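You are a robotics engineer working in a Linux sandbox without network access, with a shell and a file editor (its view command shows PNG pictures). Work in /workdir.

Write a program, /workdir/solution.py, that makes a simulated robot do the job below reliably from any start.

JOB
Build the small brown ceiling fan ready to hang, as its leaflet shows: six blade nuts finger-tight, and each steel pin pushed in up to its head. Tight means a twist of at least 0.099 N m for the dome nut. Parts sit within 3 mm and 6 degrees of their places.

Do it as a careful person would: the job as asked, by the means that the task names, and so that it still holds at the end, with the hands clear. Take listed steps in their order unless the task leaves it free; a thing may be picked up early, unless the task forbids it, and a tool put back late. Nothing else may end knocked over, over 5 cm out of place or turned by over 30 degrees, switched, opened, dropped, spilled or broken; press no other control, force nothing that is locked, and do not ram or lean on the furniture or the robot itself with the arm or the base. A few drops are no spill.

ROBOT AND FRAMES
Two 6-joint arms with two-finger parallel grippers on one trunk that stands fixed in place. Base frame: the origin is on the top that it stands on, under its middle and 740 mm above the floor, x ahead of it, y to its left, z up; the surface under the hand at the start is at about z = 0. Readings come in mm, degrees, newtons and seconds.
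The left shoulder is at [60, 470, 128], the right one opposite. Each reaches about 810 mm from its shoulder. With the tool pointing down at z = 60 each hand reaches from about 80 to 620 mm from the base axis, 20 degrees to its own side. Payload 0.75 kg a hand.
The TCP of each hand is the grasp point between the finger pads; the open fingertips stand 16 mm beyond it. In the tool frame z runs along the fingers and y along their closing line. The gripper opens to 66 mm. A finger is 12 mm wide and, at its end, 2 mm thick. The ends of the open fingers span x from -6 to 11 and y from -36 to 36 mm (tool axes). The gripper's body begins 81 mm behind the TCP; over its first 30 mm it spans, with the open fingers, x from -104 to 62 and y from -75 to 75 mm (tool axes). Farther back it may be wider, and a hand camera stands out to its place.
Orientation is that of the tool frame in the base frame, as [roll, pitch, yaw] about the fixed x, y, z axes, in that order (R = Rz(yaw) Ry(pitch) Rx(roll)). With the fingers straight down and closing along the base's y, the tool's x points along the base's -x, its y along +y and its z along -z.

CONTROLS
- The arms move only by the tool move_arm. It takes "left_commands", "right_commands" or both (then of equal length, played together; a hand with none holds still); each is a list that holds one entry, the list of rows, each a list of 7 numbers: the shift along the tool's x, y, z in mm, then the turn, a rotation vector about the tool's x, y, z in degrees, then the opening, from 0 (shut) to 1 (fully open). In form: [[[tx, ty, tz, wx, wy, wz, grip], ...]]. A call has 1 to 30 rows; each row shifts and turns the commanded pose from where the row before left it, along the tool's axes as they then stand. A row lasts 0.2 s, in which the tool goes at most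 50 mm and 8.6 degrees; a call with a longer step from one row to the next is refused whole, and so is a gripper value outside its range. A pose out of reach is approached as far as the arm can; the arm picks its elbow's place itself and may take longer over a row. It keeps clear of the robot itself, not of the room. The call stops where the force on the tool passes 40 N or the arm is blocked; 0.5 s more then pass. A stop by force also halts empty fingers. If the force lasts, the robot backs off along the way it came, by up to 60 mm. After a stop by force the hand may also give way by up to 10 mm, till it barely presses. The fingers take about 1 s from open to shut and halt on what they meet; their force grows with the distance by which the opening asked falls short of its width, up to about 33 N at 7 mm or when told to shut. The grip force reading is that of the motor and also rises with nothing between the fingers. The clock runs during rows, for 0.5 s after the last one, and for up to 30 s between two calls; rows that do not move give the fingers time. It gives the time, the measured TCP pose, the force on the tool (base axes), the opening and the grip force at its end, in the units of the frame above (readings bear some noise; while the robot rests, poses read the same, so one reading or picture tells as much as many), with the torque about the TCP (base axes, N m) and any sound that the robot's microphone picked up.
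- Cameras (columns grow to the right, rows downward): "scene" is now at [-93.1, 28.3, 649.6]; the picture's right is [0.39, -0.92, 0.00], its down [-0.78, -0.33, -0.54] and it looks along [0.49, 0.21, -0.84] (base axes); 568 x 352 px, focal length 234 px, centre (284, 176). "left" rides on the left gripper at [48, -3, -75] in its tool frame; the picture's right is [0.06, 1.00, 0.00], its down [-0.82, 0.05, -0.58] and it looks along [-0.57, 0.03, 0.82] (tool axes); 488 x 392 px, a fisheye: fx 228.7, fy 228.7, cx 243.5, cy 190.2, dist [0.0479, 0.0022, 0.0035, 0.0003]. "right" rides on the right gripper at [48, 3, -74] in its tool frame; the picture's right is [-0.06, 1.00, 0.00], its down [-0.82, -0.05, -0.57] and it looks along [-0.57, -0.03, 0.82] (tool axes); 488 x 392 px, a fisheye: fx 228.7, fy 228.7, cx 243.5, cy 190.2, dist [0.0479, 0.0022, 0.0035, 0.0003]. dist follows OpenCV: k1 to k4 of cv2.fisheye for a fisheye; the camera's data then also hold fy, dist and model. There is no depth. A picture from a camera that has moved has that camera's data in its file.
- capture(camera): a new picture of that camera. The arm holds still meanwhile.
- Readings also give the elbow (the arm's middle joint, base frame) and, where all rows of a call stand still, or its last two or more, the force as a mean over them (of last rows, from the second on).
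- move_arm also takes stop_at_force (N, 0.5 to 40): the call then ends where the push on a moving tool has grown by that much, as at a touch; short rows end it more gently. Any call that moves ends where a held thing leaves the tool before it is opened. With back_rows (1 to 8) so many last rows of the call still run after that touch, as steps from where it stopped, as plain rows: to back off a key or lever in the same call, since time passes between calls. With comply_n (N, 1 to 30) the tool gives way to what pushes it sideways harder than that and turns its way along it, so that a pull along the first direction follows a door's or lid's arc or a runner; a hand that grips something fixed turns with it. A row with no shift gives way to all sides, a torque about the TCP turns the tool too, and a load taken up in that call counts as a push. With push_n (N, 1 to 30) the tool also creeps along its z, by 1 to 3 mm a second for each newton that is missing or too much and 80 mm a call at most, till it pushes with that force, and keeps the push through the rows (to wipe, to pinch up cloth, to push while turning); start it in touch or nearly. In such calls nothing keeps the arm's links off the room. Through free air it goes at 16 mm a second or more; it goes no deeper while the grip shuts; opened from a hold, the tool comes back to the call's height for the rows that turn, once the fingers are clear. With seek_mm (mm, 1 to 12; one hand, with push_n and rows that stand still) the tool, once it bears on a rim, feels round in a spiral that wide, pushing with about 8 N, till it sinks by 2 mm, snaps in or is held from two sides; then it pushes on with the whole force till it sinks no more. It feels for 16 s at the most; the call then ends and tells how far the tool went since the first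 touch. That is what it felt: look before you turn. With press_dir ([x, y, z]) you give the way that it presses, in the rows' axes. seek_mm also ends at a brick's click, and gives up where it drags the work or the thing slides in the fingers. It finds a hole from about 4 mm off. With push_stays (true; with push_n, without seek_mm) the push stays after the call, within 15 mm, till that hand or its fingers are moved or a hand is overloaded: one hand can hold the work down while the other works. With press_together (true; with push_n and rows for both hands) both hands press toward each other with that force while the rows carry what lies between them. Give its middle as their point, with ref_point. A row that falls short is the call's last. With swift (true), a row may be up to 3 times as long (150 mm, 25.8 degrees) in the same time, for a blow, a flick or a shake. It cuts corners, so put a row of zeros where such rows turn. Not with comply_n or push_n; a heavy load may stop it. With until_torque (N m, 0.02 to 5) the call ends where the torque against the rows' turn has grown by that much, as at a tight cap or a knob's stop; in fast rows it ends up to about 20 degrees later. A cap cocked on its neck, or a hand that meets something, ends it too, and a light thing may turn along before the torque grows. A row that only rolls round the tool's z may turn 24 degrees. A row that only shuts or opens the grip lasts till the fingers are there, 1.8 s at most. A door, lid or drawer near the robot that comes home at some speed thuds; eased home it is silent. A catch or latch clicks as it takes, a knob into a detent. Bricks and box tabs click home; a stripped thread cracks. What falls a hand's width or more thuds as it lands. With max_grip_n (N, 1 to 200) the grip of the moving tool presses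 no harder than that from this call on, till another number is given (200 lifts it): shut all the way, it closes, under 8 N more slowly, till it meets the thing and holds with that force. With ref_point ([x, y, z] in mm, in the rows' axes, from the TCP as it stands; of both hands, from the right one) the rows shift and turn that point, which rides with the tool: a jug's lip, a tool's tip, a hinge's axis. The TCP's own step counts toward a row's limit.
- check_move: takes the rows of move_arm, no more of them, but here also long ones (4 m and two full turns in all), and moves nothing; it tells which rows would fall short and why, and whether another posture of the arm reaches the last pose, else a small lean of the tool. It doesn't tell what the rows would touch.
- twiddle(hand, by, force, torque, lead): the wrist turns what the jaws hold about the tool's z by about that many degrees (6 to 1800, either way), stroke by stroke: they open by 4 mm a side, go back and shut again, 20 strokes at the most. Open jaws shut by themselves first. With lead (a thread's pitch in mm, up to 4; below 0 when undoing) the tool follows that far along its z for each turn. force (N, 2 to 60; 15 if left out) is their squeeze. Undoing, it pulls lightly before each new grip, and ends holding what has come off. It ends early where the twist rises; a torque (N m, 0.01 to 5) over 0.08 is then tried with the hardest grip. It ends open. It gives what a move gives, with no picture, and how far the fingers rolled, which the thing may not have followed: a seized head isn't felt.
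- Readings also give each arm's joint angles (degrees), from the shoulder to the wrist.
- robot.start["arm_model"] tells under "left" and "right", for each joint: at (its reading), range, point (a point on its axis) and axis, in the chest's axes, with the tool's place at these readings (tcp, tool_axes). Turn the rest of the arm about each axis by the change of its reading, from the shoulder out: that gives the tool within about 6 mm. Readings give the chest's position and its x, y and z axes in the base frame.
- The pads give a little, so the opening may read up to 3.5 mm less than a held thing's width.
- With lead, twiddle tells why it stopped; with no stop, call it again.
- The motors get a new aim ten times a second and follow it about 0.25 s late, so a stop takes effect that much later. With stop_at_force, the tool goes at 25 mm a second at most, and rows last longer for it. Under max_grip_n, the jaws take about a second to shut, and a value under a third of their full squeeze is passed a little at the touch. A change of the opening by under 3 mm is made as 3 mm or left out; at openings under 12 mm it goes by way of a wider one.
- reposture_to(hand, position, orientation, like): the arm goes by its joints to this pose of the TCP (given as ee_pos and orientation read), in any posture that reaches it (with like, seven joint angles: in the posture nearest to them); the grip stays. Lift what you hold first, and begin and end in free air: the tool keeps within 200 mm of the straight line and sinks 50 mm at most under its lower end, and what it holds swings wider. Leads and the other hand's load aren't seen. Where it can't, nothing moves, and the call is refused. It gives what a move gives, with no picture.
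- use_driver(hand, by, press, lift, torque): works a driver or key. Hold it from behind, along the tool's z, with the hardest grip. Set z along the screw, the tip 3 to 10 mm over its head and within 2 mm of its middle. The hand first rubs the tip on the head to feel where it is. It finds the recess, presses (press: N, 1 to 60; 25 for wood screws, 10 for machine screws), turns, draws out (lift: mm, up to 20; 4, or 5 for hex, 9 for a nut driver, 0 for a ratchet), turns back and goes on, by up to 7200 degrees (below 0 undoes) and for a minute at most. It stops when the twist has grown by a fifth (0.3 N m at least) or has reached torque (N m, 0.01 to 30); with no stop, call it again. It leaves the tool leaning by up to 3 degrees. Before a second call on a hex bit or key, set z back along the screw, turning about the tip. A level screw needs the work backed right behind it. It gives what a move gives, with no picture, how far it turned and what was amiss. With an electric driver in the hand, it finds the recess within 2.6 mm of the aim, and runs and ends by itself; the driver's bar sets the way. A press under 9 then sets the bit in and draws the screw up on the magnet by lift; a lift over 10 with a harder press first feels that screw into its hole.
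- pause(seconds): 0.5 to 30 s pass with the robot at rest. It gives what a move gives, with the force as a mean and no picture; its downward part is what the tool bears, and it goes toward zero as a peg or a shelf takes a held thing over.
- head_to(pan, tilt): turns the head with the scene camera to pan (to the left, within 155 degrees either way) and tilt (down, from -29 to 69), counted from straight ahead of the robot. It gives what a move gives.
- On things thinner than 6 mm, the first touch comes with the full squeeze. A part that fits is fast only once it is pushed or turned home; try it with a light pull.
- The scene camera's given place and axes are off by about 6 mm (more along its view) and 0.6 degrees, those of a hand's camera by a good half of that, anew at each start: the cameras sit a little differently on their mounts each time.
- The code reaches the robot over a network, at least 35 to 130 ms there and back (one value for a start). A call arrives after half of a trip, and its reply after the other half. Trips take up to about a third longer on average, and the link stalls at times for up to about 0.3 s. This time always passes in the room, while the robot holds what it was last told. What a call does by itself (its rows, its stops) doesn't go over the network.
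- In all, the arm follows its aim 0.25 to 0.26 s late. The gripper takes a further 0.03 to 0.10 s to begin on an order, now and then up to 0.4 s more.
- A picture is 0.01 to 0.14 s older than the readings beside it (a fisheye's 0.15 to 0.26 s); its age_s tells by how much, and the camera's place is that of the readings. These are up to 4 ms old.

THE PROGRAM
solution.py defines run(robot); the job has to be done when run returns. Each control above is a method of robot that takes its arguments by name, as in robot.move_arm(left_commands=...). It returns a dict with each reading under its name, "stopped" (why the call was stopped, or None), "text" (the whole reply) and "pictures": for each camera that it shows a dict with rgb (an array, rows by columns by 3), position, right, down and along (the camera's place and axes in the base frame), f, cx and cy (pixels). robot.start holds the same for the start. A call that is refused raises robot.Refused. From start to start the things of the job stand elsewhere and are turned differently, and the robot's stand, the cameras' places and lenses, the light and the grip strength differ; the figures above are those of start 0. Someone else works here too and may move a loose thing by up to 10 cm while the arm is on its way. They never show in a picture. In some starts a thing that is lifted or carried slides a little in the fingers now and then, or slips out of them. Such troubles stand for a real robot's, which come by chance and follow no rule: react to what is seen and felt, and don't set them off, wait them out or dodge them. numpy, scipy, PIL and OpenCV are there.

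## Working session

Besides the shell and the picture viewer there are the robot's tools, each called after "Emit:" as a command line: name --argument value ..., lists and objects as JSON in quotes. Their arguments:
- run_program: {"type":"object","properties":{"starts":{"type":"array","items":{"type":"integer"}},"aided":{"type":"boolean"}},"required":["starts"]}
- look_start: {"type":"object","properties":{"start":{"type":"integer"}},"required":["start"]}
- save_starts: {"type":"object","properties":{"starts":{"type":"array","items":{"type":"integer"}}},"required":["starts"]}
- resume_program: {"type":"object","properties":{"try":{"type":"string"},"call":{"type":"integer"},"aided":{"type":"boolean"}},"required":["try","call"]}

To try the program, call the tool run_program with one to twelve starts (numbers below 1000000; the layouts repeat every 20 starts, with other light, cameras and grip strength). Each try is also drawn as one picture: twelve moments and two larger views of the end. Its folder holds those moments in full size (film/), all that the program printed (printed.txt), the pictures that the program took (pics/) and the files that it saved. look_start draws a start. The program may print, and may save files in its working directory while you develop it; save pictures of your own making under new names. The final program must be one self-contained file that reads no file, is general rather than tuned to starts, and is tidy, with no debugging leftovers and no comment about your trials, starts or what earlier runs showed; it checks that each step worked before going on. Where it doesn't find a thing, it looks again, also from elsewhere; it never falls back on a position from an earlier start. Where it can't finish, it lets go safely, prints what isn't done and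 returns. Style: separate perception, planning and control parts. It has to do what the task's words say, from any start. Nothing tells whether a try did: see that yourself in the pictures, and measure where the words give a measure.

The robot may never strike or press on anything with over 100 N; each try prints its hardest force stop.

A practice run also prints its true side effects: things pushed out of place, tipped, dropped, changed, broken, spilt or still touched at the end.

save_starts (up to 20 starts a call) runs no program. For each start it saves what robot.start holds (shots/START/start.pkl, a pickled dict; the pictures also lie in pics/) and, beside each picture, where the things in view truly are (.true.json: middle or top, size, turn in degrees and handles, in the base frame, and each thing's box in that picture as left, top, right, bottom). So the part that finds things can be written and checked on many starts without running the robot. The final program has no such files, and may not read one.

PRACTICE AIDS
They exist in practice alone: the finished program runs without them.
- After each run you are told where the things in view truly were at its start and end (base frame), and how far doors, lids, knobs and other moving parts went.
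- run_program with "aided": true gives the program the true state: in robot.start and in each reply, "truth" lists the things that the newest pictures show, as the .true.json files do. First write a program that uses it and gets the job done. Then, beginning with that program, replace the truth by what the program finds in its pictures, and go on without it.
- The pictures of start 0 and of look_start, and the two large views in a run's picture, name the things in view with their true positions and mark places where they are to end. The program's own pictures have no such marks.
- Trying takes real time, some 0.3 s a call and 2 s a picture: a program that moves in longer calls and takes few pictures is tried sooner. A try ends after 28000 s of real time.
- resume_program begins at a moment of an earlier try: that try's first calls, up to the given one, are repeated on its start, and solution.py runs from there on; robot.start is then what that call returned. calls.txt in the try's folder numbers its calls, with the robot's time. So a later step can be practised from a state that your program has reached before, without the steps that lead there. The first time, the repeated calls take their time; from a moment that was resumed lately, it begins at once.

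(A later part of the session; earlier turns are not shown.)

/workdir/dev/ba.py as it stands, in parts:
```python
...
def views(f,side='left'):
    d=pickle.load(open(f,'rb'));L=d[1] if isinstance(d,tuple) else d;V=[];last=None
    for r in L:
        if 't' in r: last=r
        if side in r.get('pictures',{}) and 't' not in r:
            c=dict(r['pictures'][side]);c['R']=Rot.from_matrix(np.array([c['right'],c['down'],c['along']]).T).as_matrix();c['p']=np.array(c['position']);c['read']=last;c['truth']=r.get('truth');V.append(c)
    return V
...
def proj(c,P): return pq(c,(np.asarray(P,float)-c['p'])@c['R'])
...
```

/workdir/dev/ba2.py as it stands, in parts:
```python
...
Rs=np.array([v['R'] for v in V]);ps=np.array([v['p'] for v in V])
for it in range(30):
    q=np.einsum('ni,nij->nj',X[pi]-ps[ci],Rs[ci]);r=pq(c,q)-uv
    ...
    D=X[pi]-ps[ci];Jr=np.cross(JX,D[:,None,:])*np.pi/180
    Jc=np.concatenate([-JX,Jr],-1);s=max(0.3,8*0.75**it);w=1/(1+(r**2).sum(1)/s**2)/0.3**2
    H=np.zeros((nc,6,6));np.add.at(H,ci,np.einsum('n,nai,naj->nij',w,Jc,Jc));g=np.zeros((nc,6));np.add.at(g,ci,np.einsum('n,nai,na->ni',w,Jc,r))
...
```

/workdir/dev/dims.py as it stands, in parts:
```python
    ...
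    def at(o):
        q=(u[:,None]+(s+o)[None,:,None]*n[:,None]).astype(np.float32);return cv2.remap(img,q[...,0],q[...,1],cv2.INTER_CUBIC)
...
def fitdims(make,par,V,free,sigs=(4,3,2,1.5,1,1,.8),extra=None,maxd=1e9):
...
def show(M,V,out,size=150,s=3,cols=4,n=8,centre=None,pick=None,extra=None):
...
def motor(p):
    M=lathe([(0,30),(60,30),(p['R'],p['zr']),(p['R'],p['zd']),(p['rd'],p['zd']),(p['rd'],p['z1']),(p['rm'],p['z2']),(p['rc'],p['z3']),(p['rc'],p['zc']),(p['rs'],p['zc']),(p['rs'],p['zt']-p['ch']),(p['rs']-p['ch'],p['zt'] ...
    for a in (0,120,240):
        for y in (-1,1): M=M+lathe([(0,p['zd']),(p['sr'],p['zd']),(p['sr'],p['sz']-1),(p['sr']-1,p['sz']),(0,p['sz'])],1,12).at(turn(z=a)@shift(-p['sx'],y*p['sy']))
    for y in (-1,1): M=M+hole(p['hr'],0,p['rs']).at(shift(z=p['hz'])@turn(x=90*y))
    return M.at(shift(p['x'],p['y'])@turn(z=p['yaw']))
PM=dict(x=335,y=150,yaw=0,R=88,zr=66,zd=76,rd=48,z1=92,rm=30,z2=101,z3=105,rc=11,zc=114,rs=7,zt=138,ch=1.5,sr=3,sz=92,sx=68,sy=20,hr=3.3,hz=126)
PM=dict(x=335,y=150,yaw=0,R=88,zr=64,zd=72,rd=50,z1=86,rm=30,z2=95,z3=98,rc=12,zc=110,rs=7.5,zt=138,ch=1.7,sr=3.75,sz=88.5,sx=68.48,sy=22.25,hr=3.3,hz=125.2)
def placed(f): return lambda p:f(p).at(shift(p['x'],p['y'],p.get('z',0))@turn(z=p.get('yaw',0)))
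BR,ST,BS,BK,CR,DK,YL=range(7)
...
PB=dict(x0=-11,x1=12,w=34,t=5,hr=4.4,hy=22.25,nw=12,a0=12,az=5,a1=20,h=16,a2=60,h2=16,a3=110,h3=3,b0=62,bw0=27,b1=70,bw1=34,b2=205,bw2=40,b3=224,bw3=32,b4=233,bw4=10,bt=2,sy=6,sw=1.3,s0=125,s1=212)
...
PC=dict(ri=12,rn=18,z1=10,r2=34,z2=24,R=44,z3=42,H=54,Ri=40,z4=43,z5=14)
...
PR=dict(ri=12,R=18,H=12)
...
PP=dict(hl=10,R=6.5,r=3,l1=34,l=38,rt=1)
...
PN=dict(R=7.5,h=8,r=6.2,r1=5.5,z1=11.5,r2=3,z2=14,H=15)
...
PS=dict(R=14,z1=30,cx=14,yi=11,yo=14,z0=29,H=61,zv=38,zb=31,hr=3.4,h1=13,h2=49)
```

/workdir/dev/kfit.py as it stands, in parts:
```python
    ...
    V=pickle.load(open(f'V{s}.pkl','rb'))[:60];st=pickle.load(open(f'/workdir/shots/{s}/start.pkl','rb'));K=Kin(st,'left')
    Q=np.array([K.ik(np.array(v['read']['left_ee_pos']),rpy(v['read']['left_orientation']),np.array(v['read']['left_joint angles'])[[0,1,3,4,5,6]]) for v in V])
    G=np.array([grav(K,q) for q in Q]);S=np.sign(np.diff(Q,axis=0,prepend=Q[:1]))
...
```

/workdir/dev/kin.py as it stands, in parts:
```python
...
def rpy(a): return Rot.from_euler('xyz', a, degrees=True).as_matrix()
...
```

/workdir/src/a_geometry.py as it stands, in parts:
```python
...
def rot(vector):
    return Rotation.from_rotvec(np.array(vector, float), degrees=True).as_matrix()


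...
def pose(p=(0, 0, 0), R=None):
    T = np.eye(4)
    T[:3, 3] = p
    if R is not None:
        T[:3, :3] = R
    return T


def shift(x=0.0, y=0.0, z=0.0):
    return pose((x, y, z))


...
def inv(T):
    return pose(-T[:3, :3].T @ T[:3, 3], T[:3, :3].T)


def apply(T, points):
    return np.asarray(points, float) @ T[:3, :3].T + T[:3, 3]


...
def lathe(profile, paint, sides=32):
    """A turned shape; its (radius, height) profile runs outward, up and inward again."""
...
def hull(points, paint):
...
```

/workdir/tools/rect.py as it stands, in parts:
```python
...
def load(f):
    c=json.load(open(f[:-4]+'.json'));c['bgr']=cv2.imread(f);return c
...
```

View /workdir/view/a.png

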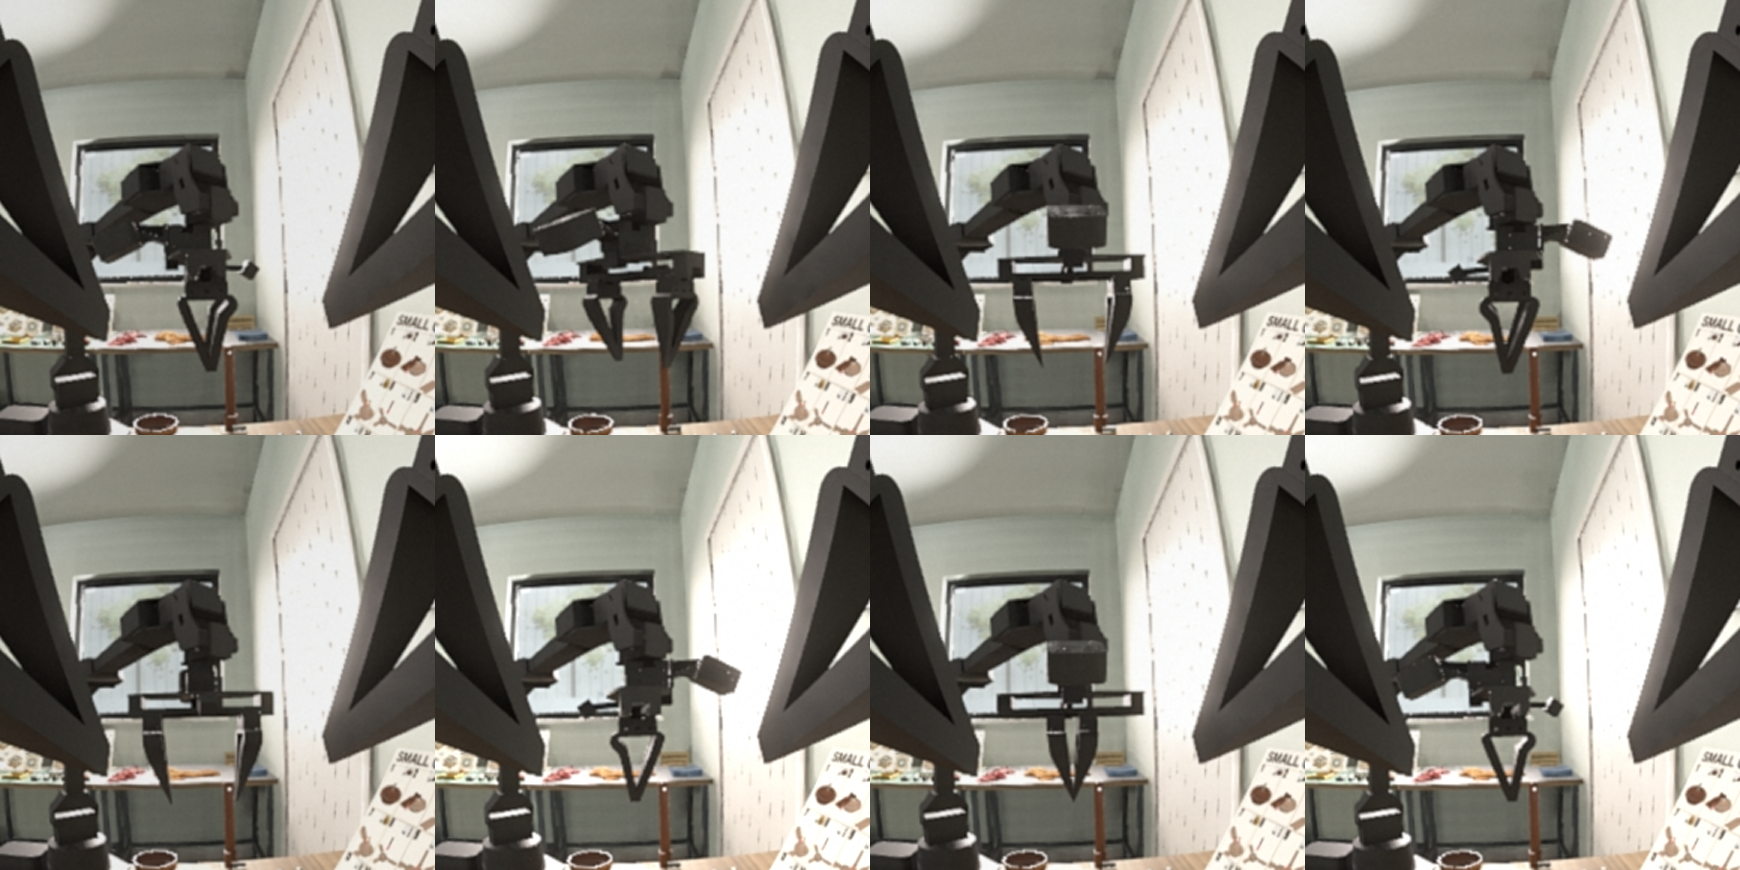

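```bash
cd /workdir/dev; python3 - <<'E'
from dims import *
from ba import views,rpy
V=views('/workdir/runs/009_start2/log.pkl','right')
ims=[]
for k,ax in [(4,0),(5,1),(9,1)]:
    c=V[k];T=pose(c['read']['left_ee_pos'],rpy(c['read']['left_orientation']))
    s=3;A,Z=np.meshgrid(np.arange(-120,100,1/s),np.arange(-250,40,1/s));P=np.zeros(A.shape+(3,));P[...,ax]=A;P[...,2]=Z
    uv=proj(c,apply(T,P)).astype(np.float32);im=cv2.remap(c['rgb'][...,::-1].copy(),uv[...,0],uv[...,1],cv2.INTER_CUBIC);im=(255*(im/255.)**0.6).astype(np.uint8)
    for a in range(-120,100,20): cv2.line(im,((a+120)*s,0),((a+120)*s,900),(0,200,0) if a else (0,0,255));cv2.putText(im,str(a),((a+120)*s,12),0,.4,(255,0,0))
    for z in range(-240,40,20): cv2.line(im,(0,(z+250)*s),(700,(z+250)*s),(0,200,0) if z else (0,0,255));cv2.putText(im,str(z),(0,(z+250)*s),0,.4,(255,0,0))
    ims.append(im)
cv2.imwrite('/workdir/view/a.png',np.hstack(ims))
V=views('/workdir/runs/008_start2/log.pkl')[-6:]
print([v['read']['left_gripper_width'] for v in V])
cv2.imwrite('/workdir/view/b.png',np.vstack([np.hstack([(255*(v['rgb'][::-1,::-1,::-1]/255.)**0.7).astype(np.uint8) for v in V[i:i+3]]) for i in (0,3)]))
E
```

```text
[65.8, 49.8, 32.9, 19.8, 9.6, 0.0]
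```

View /workdir/view/a.png

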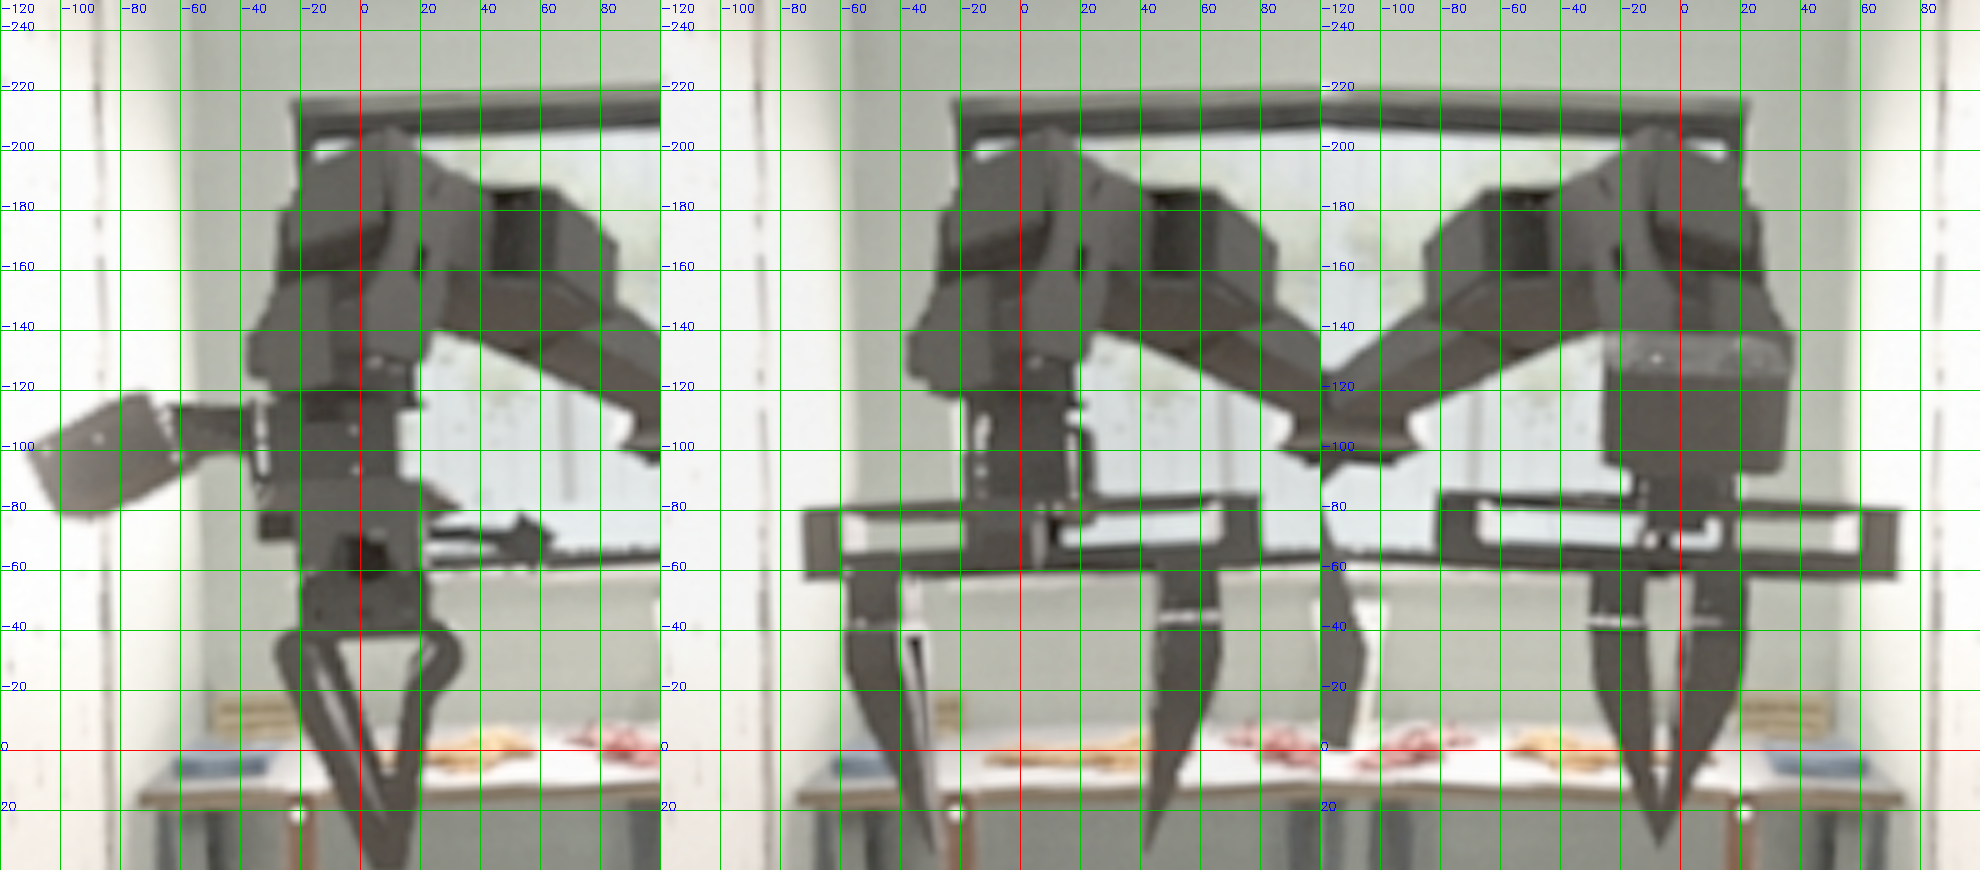

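View /workdir/view/b.png

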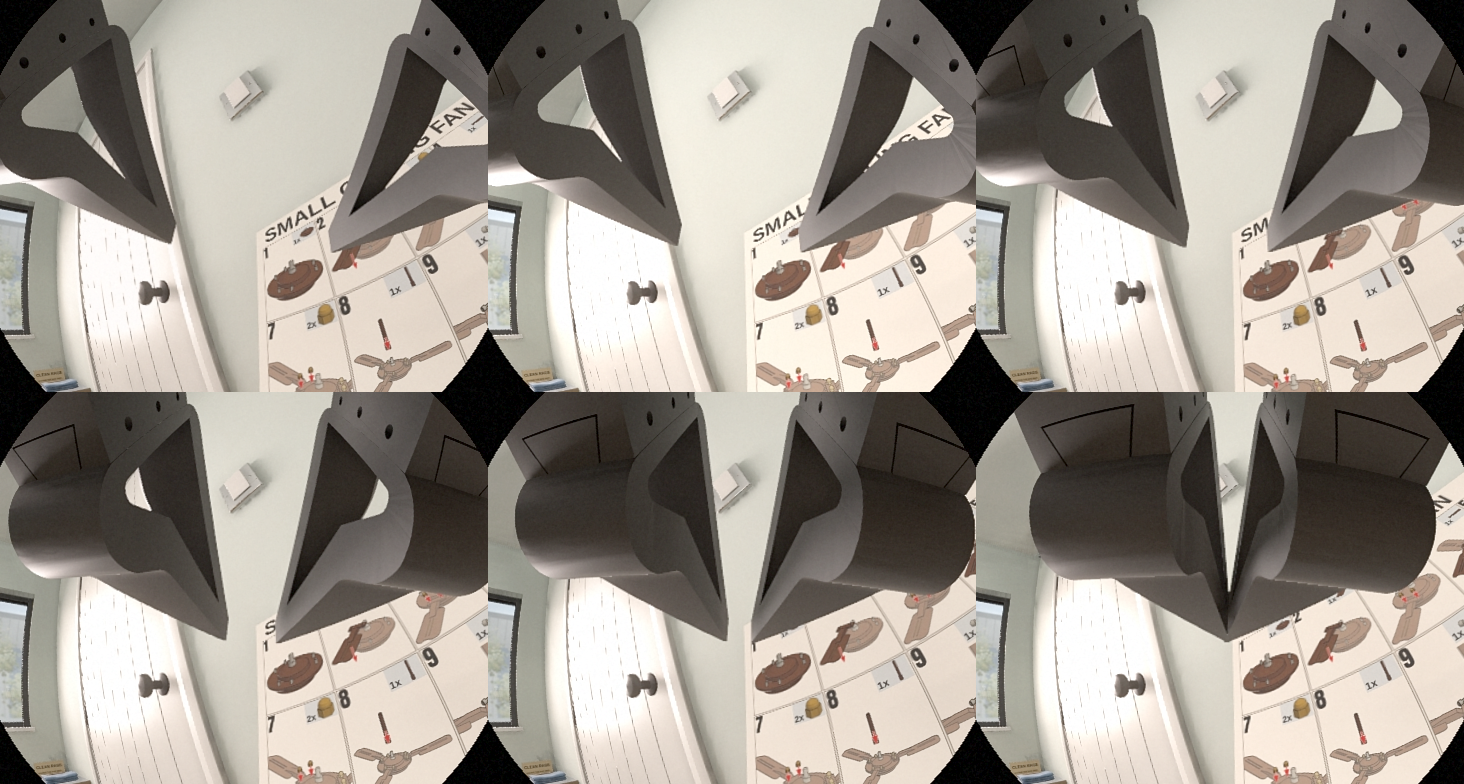

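```bash
cd /workdir/dev
sed -e "s#^V=views.*#V=views('/workdir/runs/007_start2/log.pkl')[:60:2]+views('/workdir/runs/008_start2/log.pkl')[:-6]#" -e "s/^mask=.*/mask=pickle.load(open('tracks0.pkl','rb'))[2]/" ba1.py > ba1b.py; (python3 ba1b.py 8; sed -i 's/range(30)/range(60)/; s/0.75\*\*it/0.88**it/' ba2.py; python3 ba2.py 8 | head -8) 
python3 - <<'E'
from dims import *
from ba import views,rpy
V=views('/workdir/runs/008_start2/log.pkl')[-6:]
def cams(c):
    T=inv(pose(c['read']['left_ee_pos'],rpy(c['read']['left_orientation'])))@pose(c['p'],c['R']);return T,c['read']['left_gripper_width']
pts={'tipnear':[(0,173,243,332,251),(3,226,248,277,251),(1,191,245,313,251)],'tipfar':[(0,175,222,332,230),(3,228,226,278,229)],'fartop':[(0,128,38,392,46),(3,198,22,320,26)],
'notchin':[(3,165,181,339,188),(4,180,180,324,186),(2,125,178,381,189)],'notchout':[(4,92,184,None,None),(5,121,186,None,None),(3,68,184,None,None)],'bulgein':[(3,100,120,412,135),(4,138,120,376,133),(2,62,120,454,140)],'bulgeout':[(3,8,125,None,None),(4,27,122,486,150),(5,53,120,459,145)]}
for n,o in pts.items():
    def res(x):
        r=[]
        for k,a,b,d,e in o:
            T,w=cams(V[k]);c={**V[k],'p':T[:3,3]+[0,x[3],0],'R':T[:3,:3]}
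            for s,u in((1,(a,b)),(-1,(d,e))):
                if u[0] is not None: r+=list(proj(c,[x[0],s*(x[1]+w/2),x[2]])-[487-u[0],391-u[1]])
        return r+[x[3]*.3]
    r=least_squares(res,[0,0,0,0]);print(n,r.x,abs(r.fun).max().round(1))
E
```

```text
4028 [2112, 1916]
[436 682 725 864 530 364 865 611 447 729 538 777 663 646 735 600 547 621 589 452 740 451 948 649 666 721 618 173 997 607 214 191 225 350 302 227 327 425 339 201 260 369 210  90 109  48 194 315 346
  78 174  85  76  17  46 106  36  84 131 107  98  48  62  96  93  22  32  21  10  15   0 102  15  19  26  22   0   0   0   0   0  48  24  26]
median px 0.1885767820525781
(389.0, 240.0, 8.0) [378.32 245.63   5.14] 9
(436.0, 219.0, 8.0) [422.67 225.03   4.9 ] 10
(479.0, 292.0, 8.0) [465.21 293.64   4.56] 17
(513.0, 35.0, 8.0) [491.21  48.57   5.02] 5
(490.0, 226.0, 8.0) [474.34 230.1    4.53] 18
(460.0, 149.0, 8.0) [444.5  157.22   4.64] 7
scale 1.0520986372861305 rot 1.3839023675300859 [0.34 0.21 0.44 0.58 0.22 0.85]
tipnear [11.81  0.5  12.14  4.5 ] 1.4
tipfar [3.67 0.42 8.44 4.54] 1.4
fartop [-21.65   7.22 -59.57   3.33] 4.9
notchin [ 22.68   7.65 -42.94   3.14] 7.6
notchout [ 31.99  14.25 -52.65  -0.  ] 0.8
bulgein [ 28.87   8.25 -60.97   3.39] 4.6
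bulgeout [ 30.93  23.36 -63.03   3.4 ] 5.2
```

```bash
cd /workdir/dev; cat > d2.py <<'E'
from dims import *
V=pickle.load(open('V8.pkl','rb'));_,tr,_=pickle.load(open('tracks8.pkl','rb'));cnt=np.bincount([i for _,o in tr for i,_ in o],minlength=len(V))
def mk(p):
    M=motor(PM).at(shift(-335,-150));T=pose((p['x'],p['y'],p['z']),rot([p['rx'],p['ry'],p['yaw']])*(p['s']/100));return M.at(T)
p=dict(x=335,y=150,z=0,yaw=0,s=100,rx=0,ry=0)
p=fitdims(mk,p,V[:30],list(p),sigs=(3,2,1,1))
R=rot([p['rx'],p['ry'],p['yaw']])
for v in V: v['p']=R.T@(v['p']-[p['x'],p['y'],p['z']])/p['s']*100+[335,150,0];v['R']=R.T@v['R'];v.pop('sm',0)
V=[v for v,n in zip(V,cnt) if n>35];pickle.dump(V,open('W8.pkl','wb'))
for k,v in enumerate(V[30:]): print(k+30,v['p'].round(),[(t['centre'],t['yaw']) for t in v['truth'] if t['name'] in('rubber reel','cup canopy')])
E
python3 d2.py | awk 'NR==1||NR%3==0' ; python3 - <<'E'
from dims import *
V=pickle.load(open('W8.pkl','rb'));mt=motor(PM).triangles;V2=pickle.load(open('W8.pkl','rb'))[:50]
ims=[]
def do(f,P,init,fixed=(),Vs=V2,maxd=330,size=110,pos=('x','y'),**k):
    p=fitdims(placed(f),{**P,**init},Vs,list(pos),sigs=(3,2),extra=mt,maxd=maxd)
    p=fitdims(placed(f),p,Vs,[k for k in p if k not in fixed],sigs=(2,2,1.5,1,1),extra=mt,maxd=maxd)
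    show(placed(f)(p),Vs,'/tmp/t.png',size=size,s=440/size,cols=4,n=4,extra=mt);ims.append(cv2.imread('/tmp/t.png'))
PB.update({'x0': -11.6, 'x1': 13.88, 'w': 33.08, 't': 6.74, 'hr': 3.85, 'nw': 10.74, 'a0': 13.05, 'a1': 24, 'h': 16, 'a2': 59.09, 'h2': 16, 'a3': 104, 'h3': 7.04, 'b0': 60.21, 'bw0': 29.32, 'b1': 69.54, 'bw1': 35.54, 'b2': 207.62, 'bw2': 38.86, 'bw3': 32.85, 'b4': 233.78, 'bw4': 6.88, 'bt': 4.63,'sw':1.4})
do(blade,PB,dict(x=205,y=-9.5,yaw=4),('hy','az','b3'),size=220,pos=('x','y','yaw'))
do(bell,PBe,dict(x=165,y=229),('z1','z2','z3'),size=200)
do(cup,PC,dict(x=231,y=444),('z2',),size=200,maxd=400)
cv2.imwrite('/workdir/view/a.png',np.vstack(ims))
E
```

```text
{'x': 334.82, 'y': 150.17, 'z': 0.18, 'yaw': 0.0, 's': 100.17, 'rx': -0.04, 'ry': -0.03} n 17734 med 0.25
31 [218.  77. 156.] [([231.0, 444.0, 27.0], -58.0), ([430.0, 335.0, 23.0], 0.0)]
34 [277.  34. 209.] [([231.0, 444.0, 27.0], -58.0), ([430.0, 335.0, 23.0], 0.0)]
37 [231.  33. 200.] [([231.0, 444.0, 27.0], -58.0), ([430.0, 335.0, 23.0], 0.0)]
40 [396.  49. 223.] [([231.0, 444.0, 27.0], -58.0), ([430.0, 335.0, 23.0], 0.0)]
43 [143. 351. 144.] [([231.0, 444.0, 27.0], -58.0), ([430.0, 335.0, 23.0], 0.0)]
46 [160. 435. 165.] [([231.0, 444.0, 27.0], -58.0), ([430.0, 335.0, 23.0], 0.0)]
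49 [204. 449. 131.] [([231.0, 444.0, 27.0], -58.0), ([430.0, 335.0, 23.0], 0.0)]
52 [353. 363. 122.] [([233.0, 451.0, 27.0], -67.0), ([430.0, 333.0, 23.0], -178.0)]
55 [341. 406. 135.] [([233.0, 451.0, 27.0], -67.0), ([445.0, 364.0, 10.0], 63.0)]
58 [438. 381. 111.] [([233.0, 451.0, 27.0], -67.0), ([445.0, 364.0, 10.0], 63.0)]
61 [389. 403. 124.] [([233.0, 451.0, 27.0], -67.0), ([445.0, 364.0, 10.0], 63.0)]
64 [450. 440. 158.] [([233.0, 451.0, 27.0], -67.0), ([445.0, 364.0, 10.0], 63.0)]
{'x0': -11.6, 'x1': 13.88, 'w': 33.08, 't': 6.74, 'hr': 3.85, 'hy': 22.25, 'nw': 10.74, 'a0': 13.05, 'az': 5.0, 'a1': 24.0, 'h': 16.0, 'a2': 59.09, 'h2': 16.0, 'a3': 104.0, 'h3': 7.04, 'b0': 60.21, 'bw0': 29.32, 'b1': 69.54, 'bw1': 35.54, 'b2': 207.62, 'bw2': 38.86, 'b3': 224.0, 'bw3': 32.85, 'b4': 233.78, 'bw4': 6.88, 'bt': 4.63, 'sy': 6.0, 'sw': 1.4, 's0': 125.0, 's1': 212.0, 'x': 205.54, 'y': -9.55, 'yaw': 4.03} n 8019 med 0.53
{'x0': -11.81, 'x1': 13.93, 'w': 33.01, 't': 6.48, 'hr': 4.09, 'hy': 22.25, 'nw': 10.53, 'a0': 12.04, 'az': 5.0, 'a1': 25.61, 'h': 16.67, 'a2': 59.06, 'h2': 16.81, 'a3': 104.01, 'h3': 6.65, 'b0': 59.45, 'bw0': 29.41, 'b1': 69.3, 'bw1': 35.83, 'b2': 208.03, 'bw2': 40.18, 'b3': 224.0, 'bw3': 32.4, 'b4': 232.0, 'bw4': 7.09, 'bt': 5.57, 'sy': 6.0, 'sw': 1.35, 's0': 124.97, 's1': 212.31, 'x': 205.63, 'y': -9.64, 'yaw': 4.02} n 8008 med 0.22
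{'ri': 12.0, 'R': 45.0, 'r1': 43.0, 'z1': 10.0, 'r2': 38.0, 'z2': 30.0, 'r3': 29.0, 'z3': 48.0, 'rn': 18.0, 'z4': 56.0, 'H': 66.0, 'x': 164.96, 'y': 228.84} n 2172 med 0.71
{'ri': 10.98, 'R': 44.94, 'r1': 42.05, 'z1': 10.0, 'r2': 36.55, 'z2': 30.0, 'r3': 30.97, 'z3': 48.0, 'rn': 16.88, 'z4': 51.95, 'H': 65.88, 'x': 165.18, 'y': 229.26} n 2628 med 0.37
{'ri': 12.0, 'rn': 18.0, 'z1': 10.0, 'r2': 34.0, 'z2': 24.0, 'R': 44.0, 'z3': 42.0, 'H': 54.0, 'Ri': 40.0, 'z4': 43.0, 'z5': 14.0, 'x': 230.2, 'y': 444.7} n 2315 med 1.06
{'ri': 10.96, 'rn': 16.62, 'z1': 10.0, 'r2': 32.95, 'z2': 24.0, 'R': 44.22, 'z3': 38.63, 'H': 54.21, 'Ri': 41.16, 'z4': 42.74, 'z5': 13.66, 'x': 230.49, 'y': 444.75} n 2335 med 0.24
```

View /workdir/view/a.png

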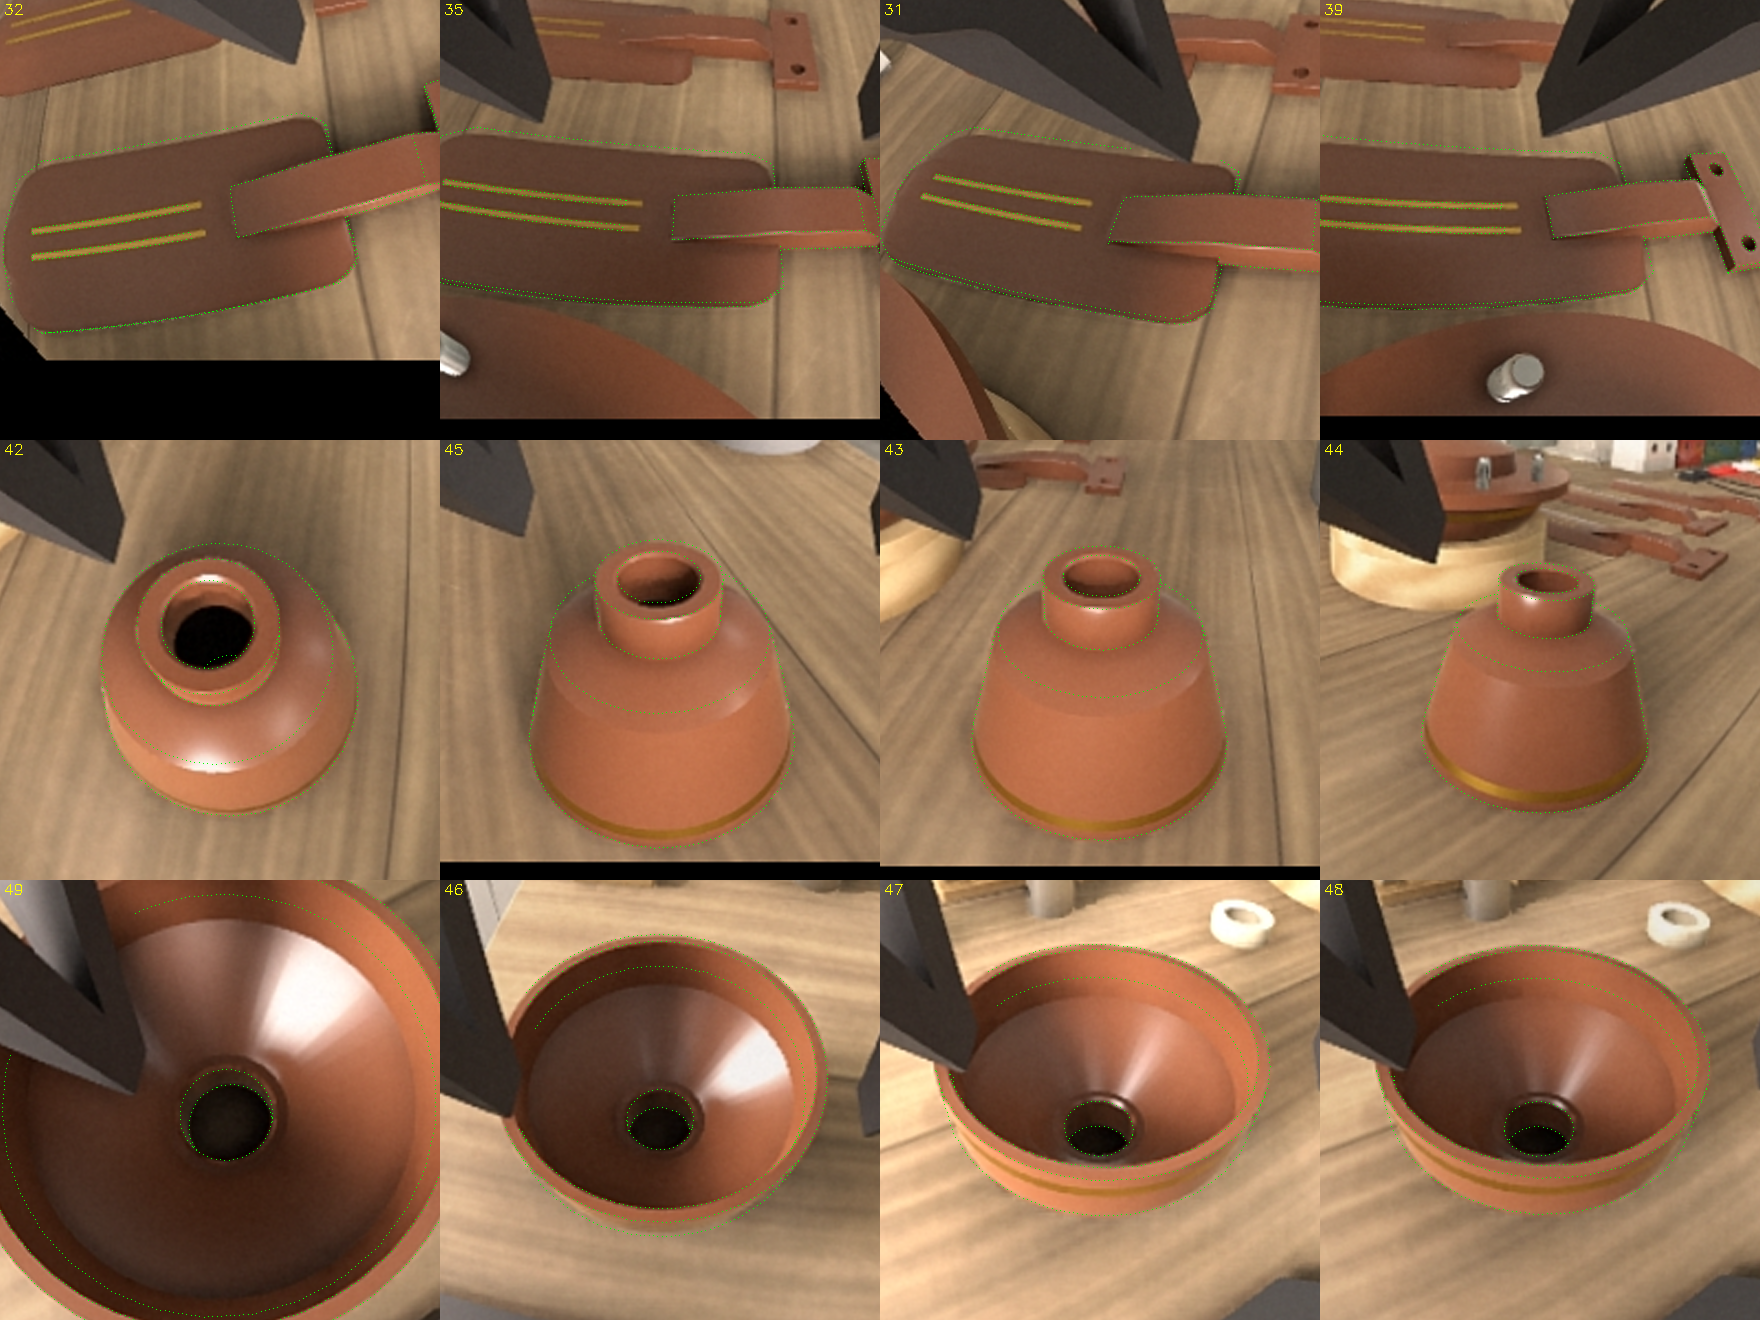

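```bash
cd /workdir/dev; python3 - <<'E'
from dims import *
import dims
V8=pickle.load(open('W8.pkl','rb'));V0=pickle.load(open('W0.pkl','rb'));mt=motor(PM).triangles
ims=[]
def do(f,P,init,fixed=(),Vs=None,maxd=330,size=110,pos=('x','y'),sh=True,centre=None,**k):
    p=fitdims(placed(f),{**P,**init},Vs,list(pos),sigs=(3,2),extra=mt,maxd=maxd)
    p=fitdims(placed(f),p,Vs,[k for k in p if k not in fixed],sigs=(2,2,1.5,1,1),extra=mt,maxd=maxd)
    if sh: show(placed(f)(p),Vs,'/tmp/t.png',size=size,s=300/size,cols=3,n=3,extra=mt,centre=centre);ims.append(cv2.imread('/tmp/t.png'))
import io,contextlib
f=io.StringIO()
with contextlib.redirect_stdout(f):
    def bell(p): return lathe([(42,0),(p['R'],0),(p['r2'],p['z2']),(p['rn'],p['z4']),(p['rn'],p['H']),(p['ri'],p['H']),(p['ri'],p['z5']),(42,0)],BR)
    do(bell,dict(R=45,r2=33,z2=41,rn=17,z4=52,H=66,ri=11,z5=52),dict(x=165,y=229),Vs=V8,sh=0)
    def cup(p): return lathe([(p['ri'],0),(17,0),(17,12),(p['R'],p['z3']),(p['R'],p['H']),(p['Ri'],p['H']),(p['Ri'],p['z4']),(p['r5'],p['z5']),(p['ri'],p['z5']),(p['ri'],0)],BR)
    do(cup,dict(ri=11,R=44,z3=37,H=54,Ri=41,z4=37,r5=14.5,z5=14),dict(x=230.5,y=444.7),Vs=V8[:50],sh=0)
    def blade(p):
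        out=[(p['b0'],p['bw0']),(p['b1'],p['bw1']),(p['b2'],p['bw2']),(p['b3'],p['bw3']),(p['b4'],p['bw4'])]
        return hull([(x,y*s,z) for x,y in out for s in(-1,1) for z in(0,p['bt']-p['c']*(y/40)**2)]+[(x,0,p['bt']) for x in(p['b0'],p['b4'])],BR)
    do(blade,{'b0': 59.45, 'bw0': 29.41, 'b1': 69.3, 'bw1': 35.83, 'b2': 208.03, 'bw2': 40.18, 'b3': 224.0, 'bw3': 32.4, 'b4': 232.0, 'bw4': 12, 'bt': 5.57,'c':3},dict(x=205.63,y=-9.64,yaw=4.02),('bt','b3'),Vs=V8,sh=0)
    do(ring,{**PR,'ri':11},dict(x=355,y=342),Vs=V0,size=100,maxd=250)
    do(shackle,PS,dict(x=380,y=401,yaw=31),Vs=V0,size=130,maxd=260,pos=('x','y','yaw'))
    do(rod,{**PRo,'r':10,'R':13.5},dict(x=385,y=490,z=10,yaw=0),('z',),Vs=V0,size=130,maxd=350,centre=(385,490,40))
    do(reel,PRe,dict(x=430,y=335,z=23,yaw=0),Vs=V0,size=90,maxd=200)
    do(pin,PP,dict(x=440,y=424,z=15,yaw=0),Vs=V0+V8[50:],size=110,maxd=170)
    do(nut,PN,dict(x=468,y=296,yaw=-2),Vs=V0,size=50,maxd=200)
print('\n'.join(f.getvalue().split('\n')[1::2]))
cv2.imwrite('/workdir/view/a.png',np.vstack([np.hstack(ims[i:i+2]) for i in (0,2,4)]))
E
```

```text
{'R': 44.93, 'r2': 32.97, 'z2': 43.03, 'rn': 16.87, 'z4': 51.91, 'H': 65.84, 'ri': 10.97, 'z5': 48.79, 'x': 165.16, 'y': 229.18} n 2704 med 0.3
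{'ri': 10.96, 'R': 44.25, 'z3': 38.67, 'H': 54.17, 'Ri': 41.18, 'z4': 32.86, 'r5': 14.65, 'z5': 13.63, 'x': 230.51, 'y': 444.75} n 2198 med 0.25
{'b0': 58.53, 'bw0': 30.37, 'b1': 68.59, 'bw1': 36.09, 'b2': 208.61, 'bw2': 40.28, 'b3': 224.0, 'bw3': 34.07, 'b4': 230.49, 'bw4': 12.1, 'bt': 5.57, 'c': 7.41, 'x': 207.19, 'y': -9.96, 'yaw': 4.11} n 3048 med 0.18
{'ri': 10.81, 'R': 18.16, 'H': 11.47, 'x': 354.48, 'y': 342.48} n 846 med 0.27
{'R': 14.04, 'z1': 29.02, 'cx': 13.82, 'yi': 10.59, 'yo': 14.22, 'z0': 29.41, 'H': 61.0, 'zv': 42.24, 'zb': 30.05, 'hr': 3.1, 'h1': 14.85, 'h2': 50.17, 'x': 379.77, 'y': 402.19, 'yaw': 31.29} n 1637 med 0.53
{'R': 13.76, 'z1': 36.48, 'r': 10.04, 'H': 191.16, 'ch': 0.63, 'hr': 3.07, 'h1': 14.63, 'h2': 177.02, 'x': 385.0, 'y': 491.36, 'z': 10.0, 'yaw': -0.02} n 1111 med 0.36
{'ri': 4.32, 'w': 9.47, 'r0': 14.4, 'R': 15.0, 'w1': 8.2, 'w2': 6.01, 'r': 11.12, 'w3': 1.89, 'x': 430.28, 'y': 335.8, 'z': 23.09, 'yaw': 0.45} n 1278 med 0.42
{'hl': 9.26, 'R': 6.27, 'r': 3.09, 'l1': 34.75, 'l': 37.72, 'rt': 0.79, 'x': 439.7, 'y': 424.46, 'z': 14.54, 'yaw': -0.32} n 1169 med 0.43
{'R': 7.47, 'h': 8.38, 'r': 4.05, 'r1': 5.42, 'z1': 12.26, 'r2': 3.32, 'z2': 14.37, 'H': 15.0, 'x': 468.25, 'y': 297.05, 'yaw': -2.48} n 387 med 0.42
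```

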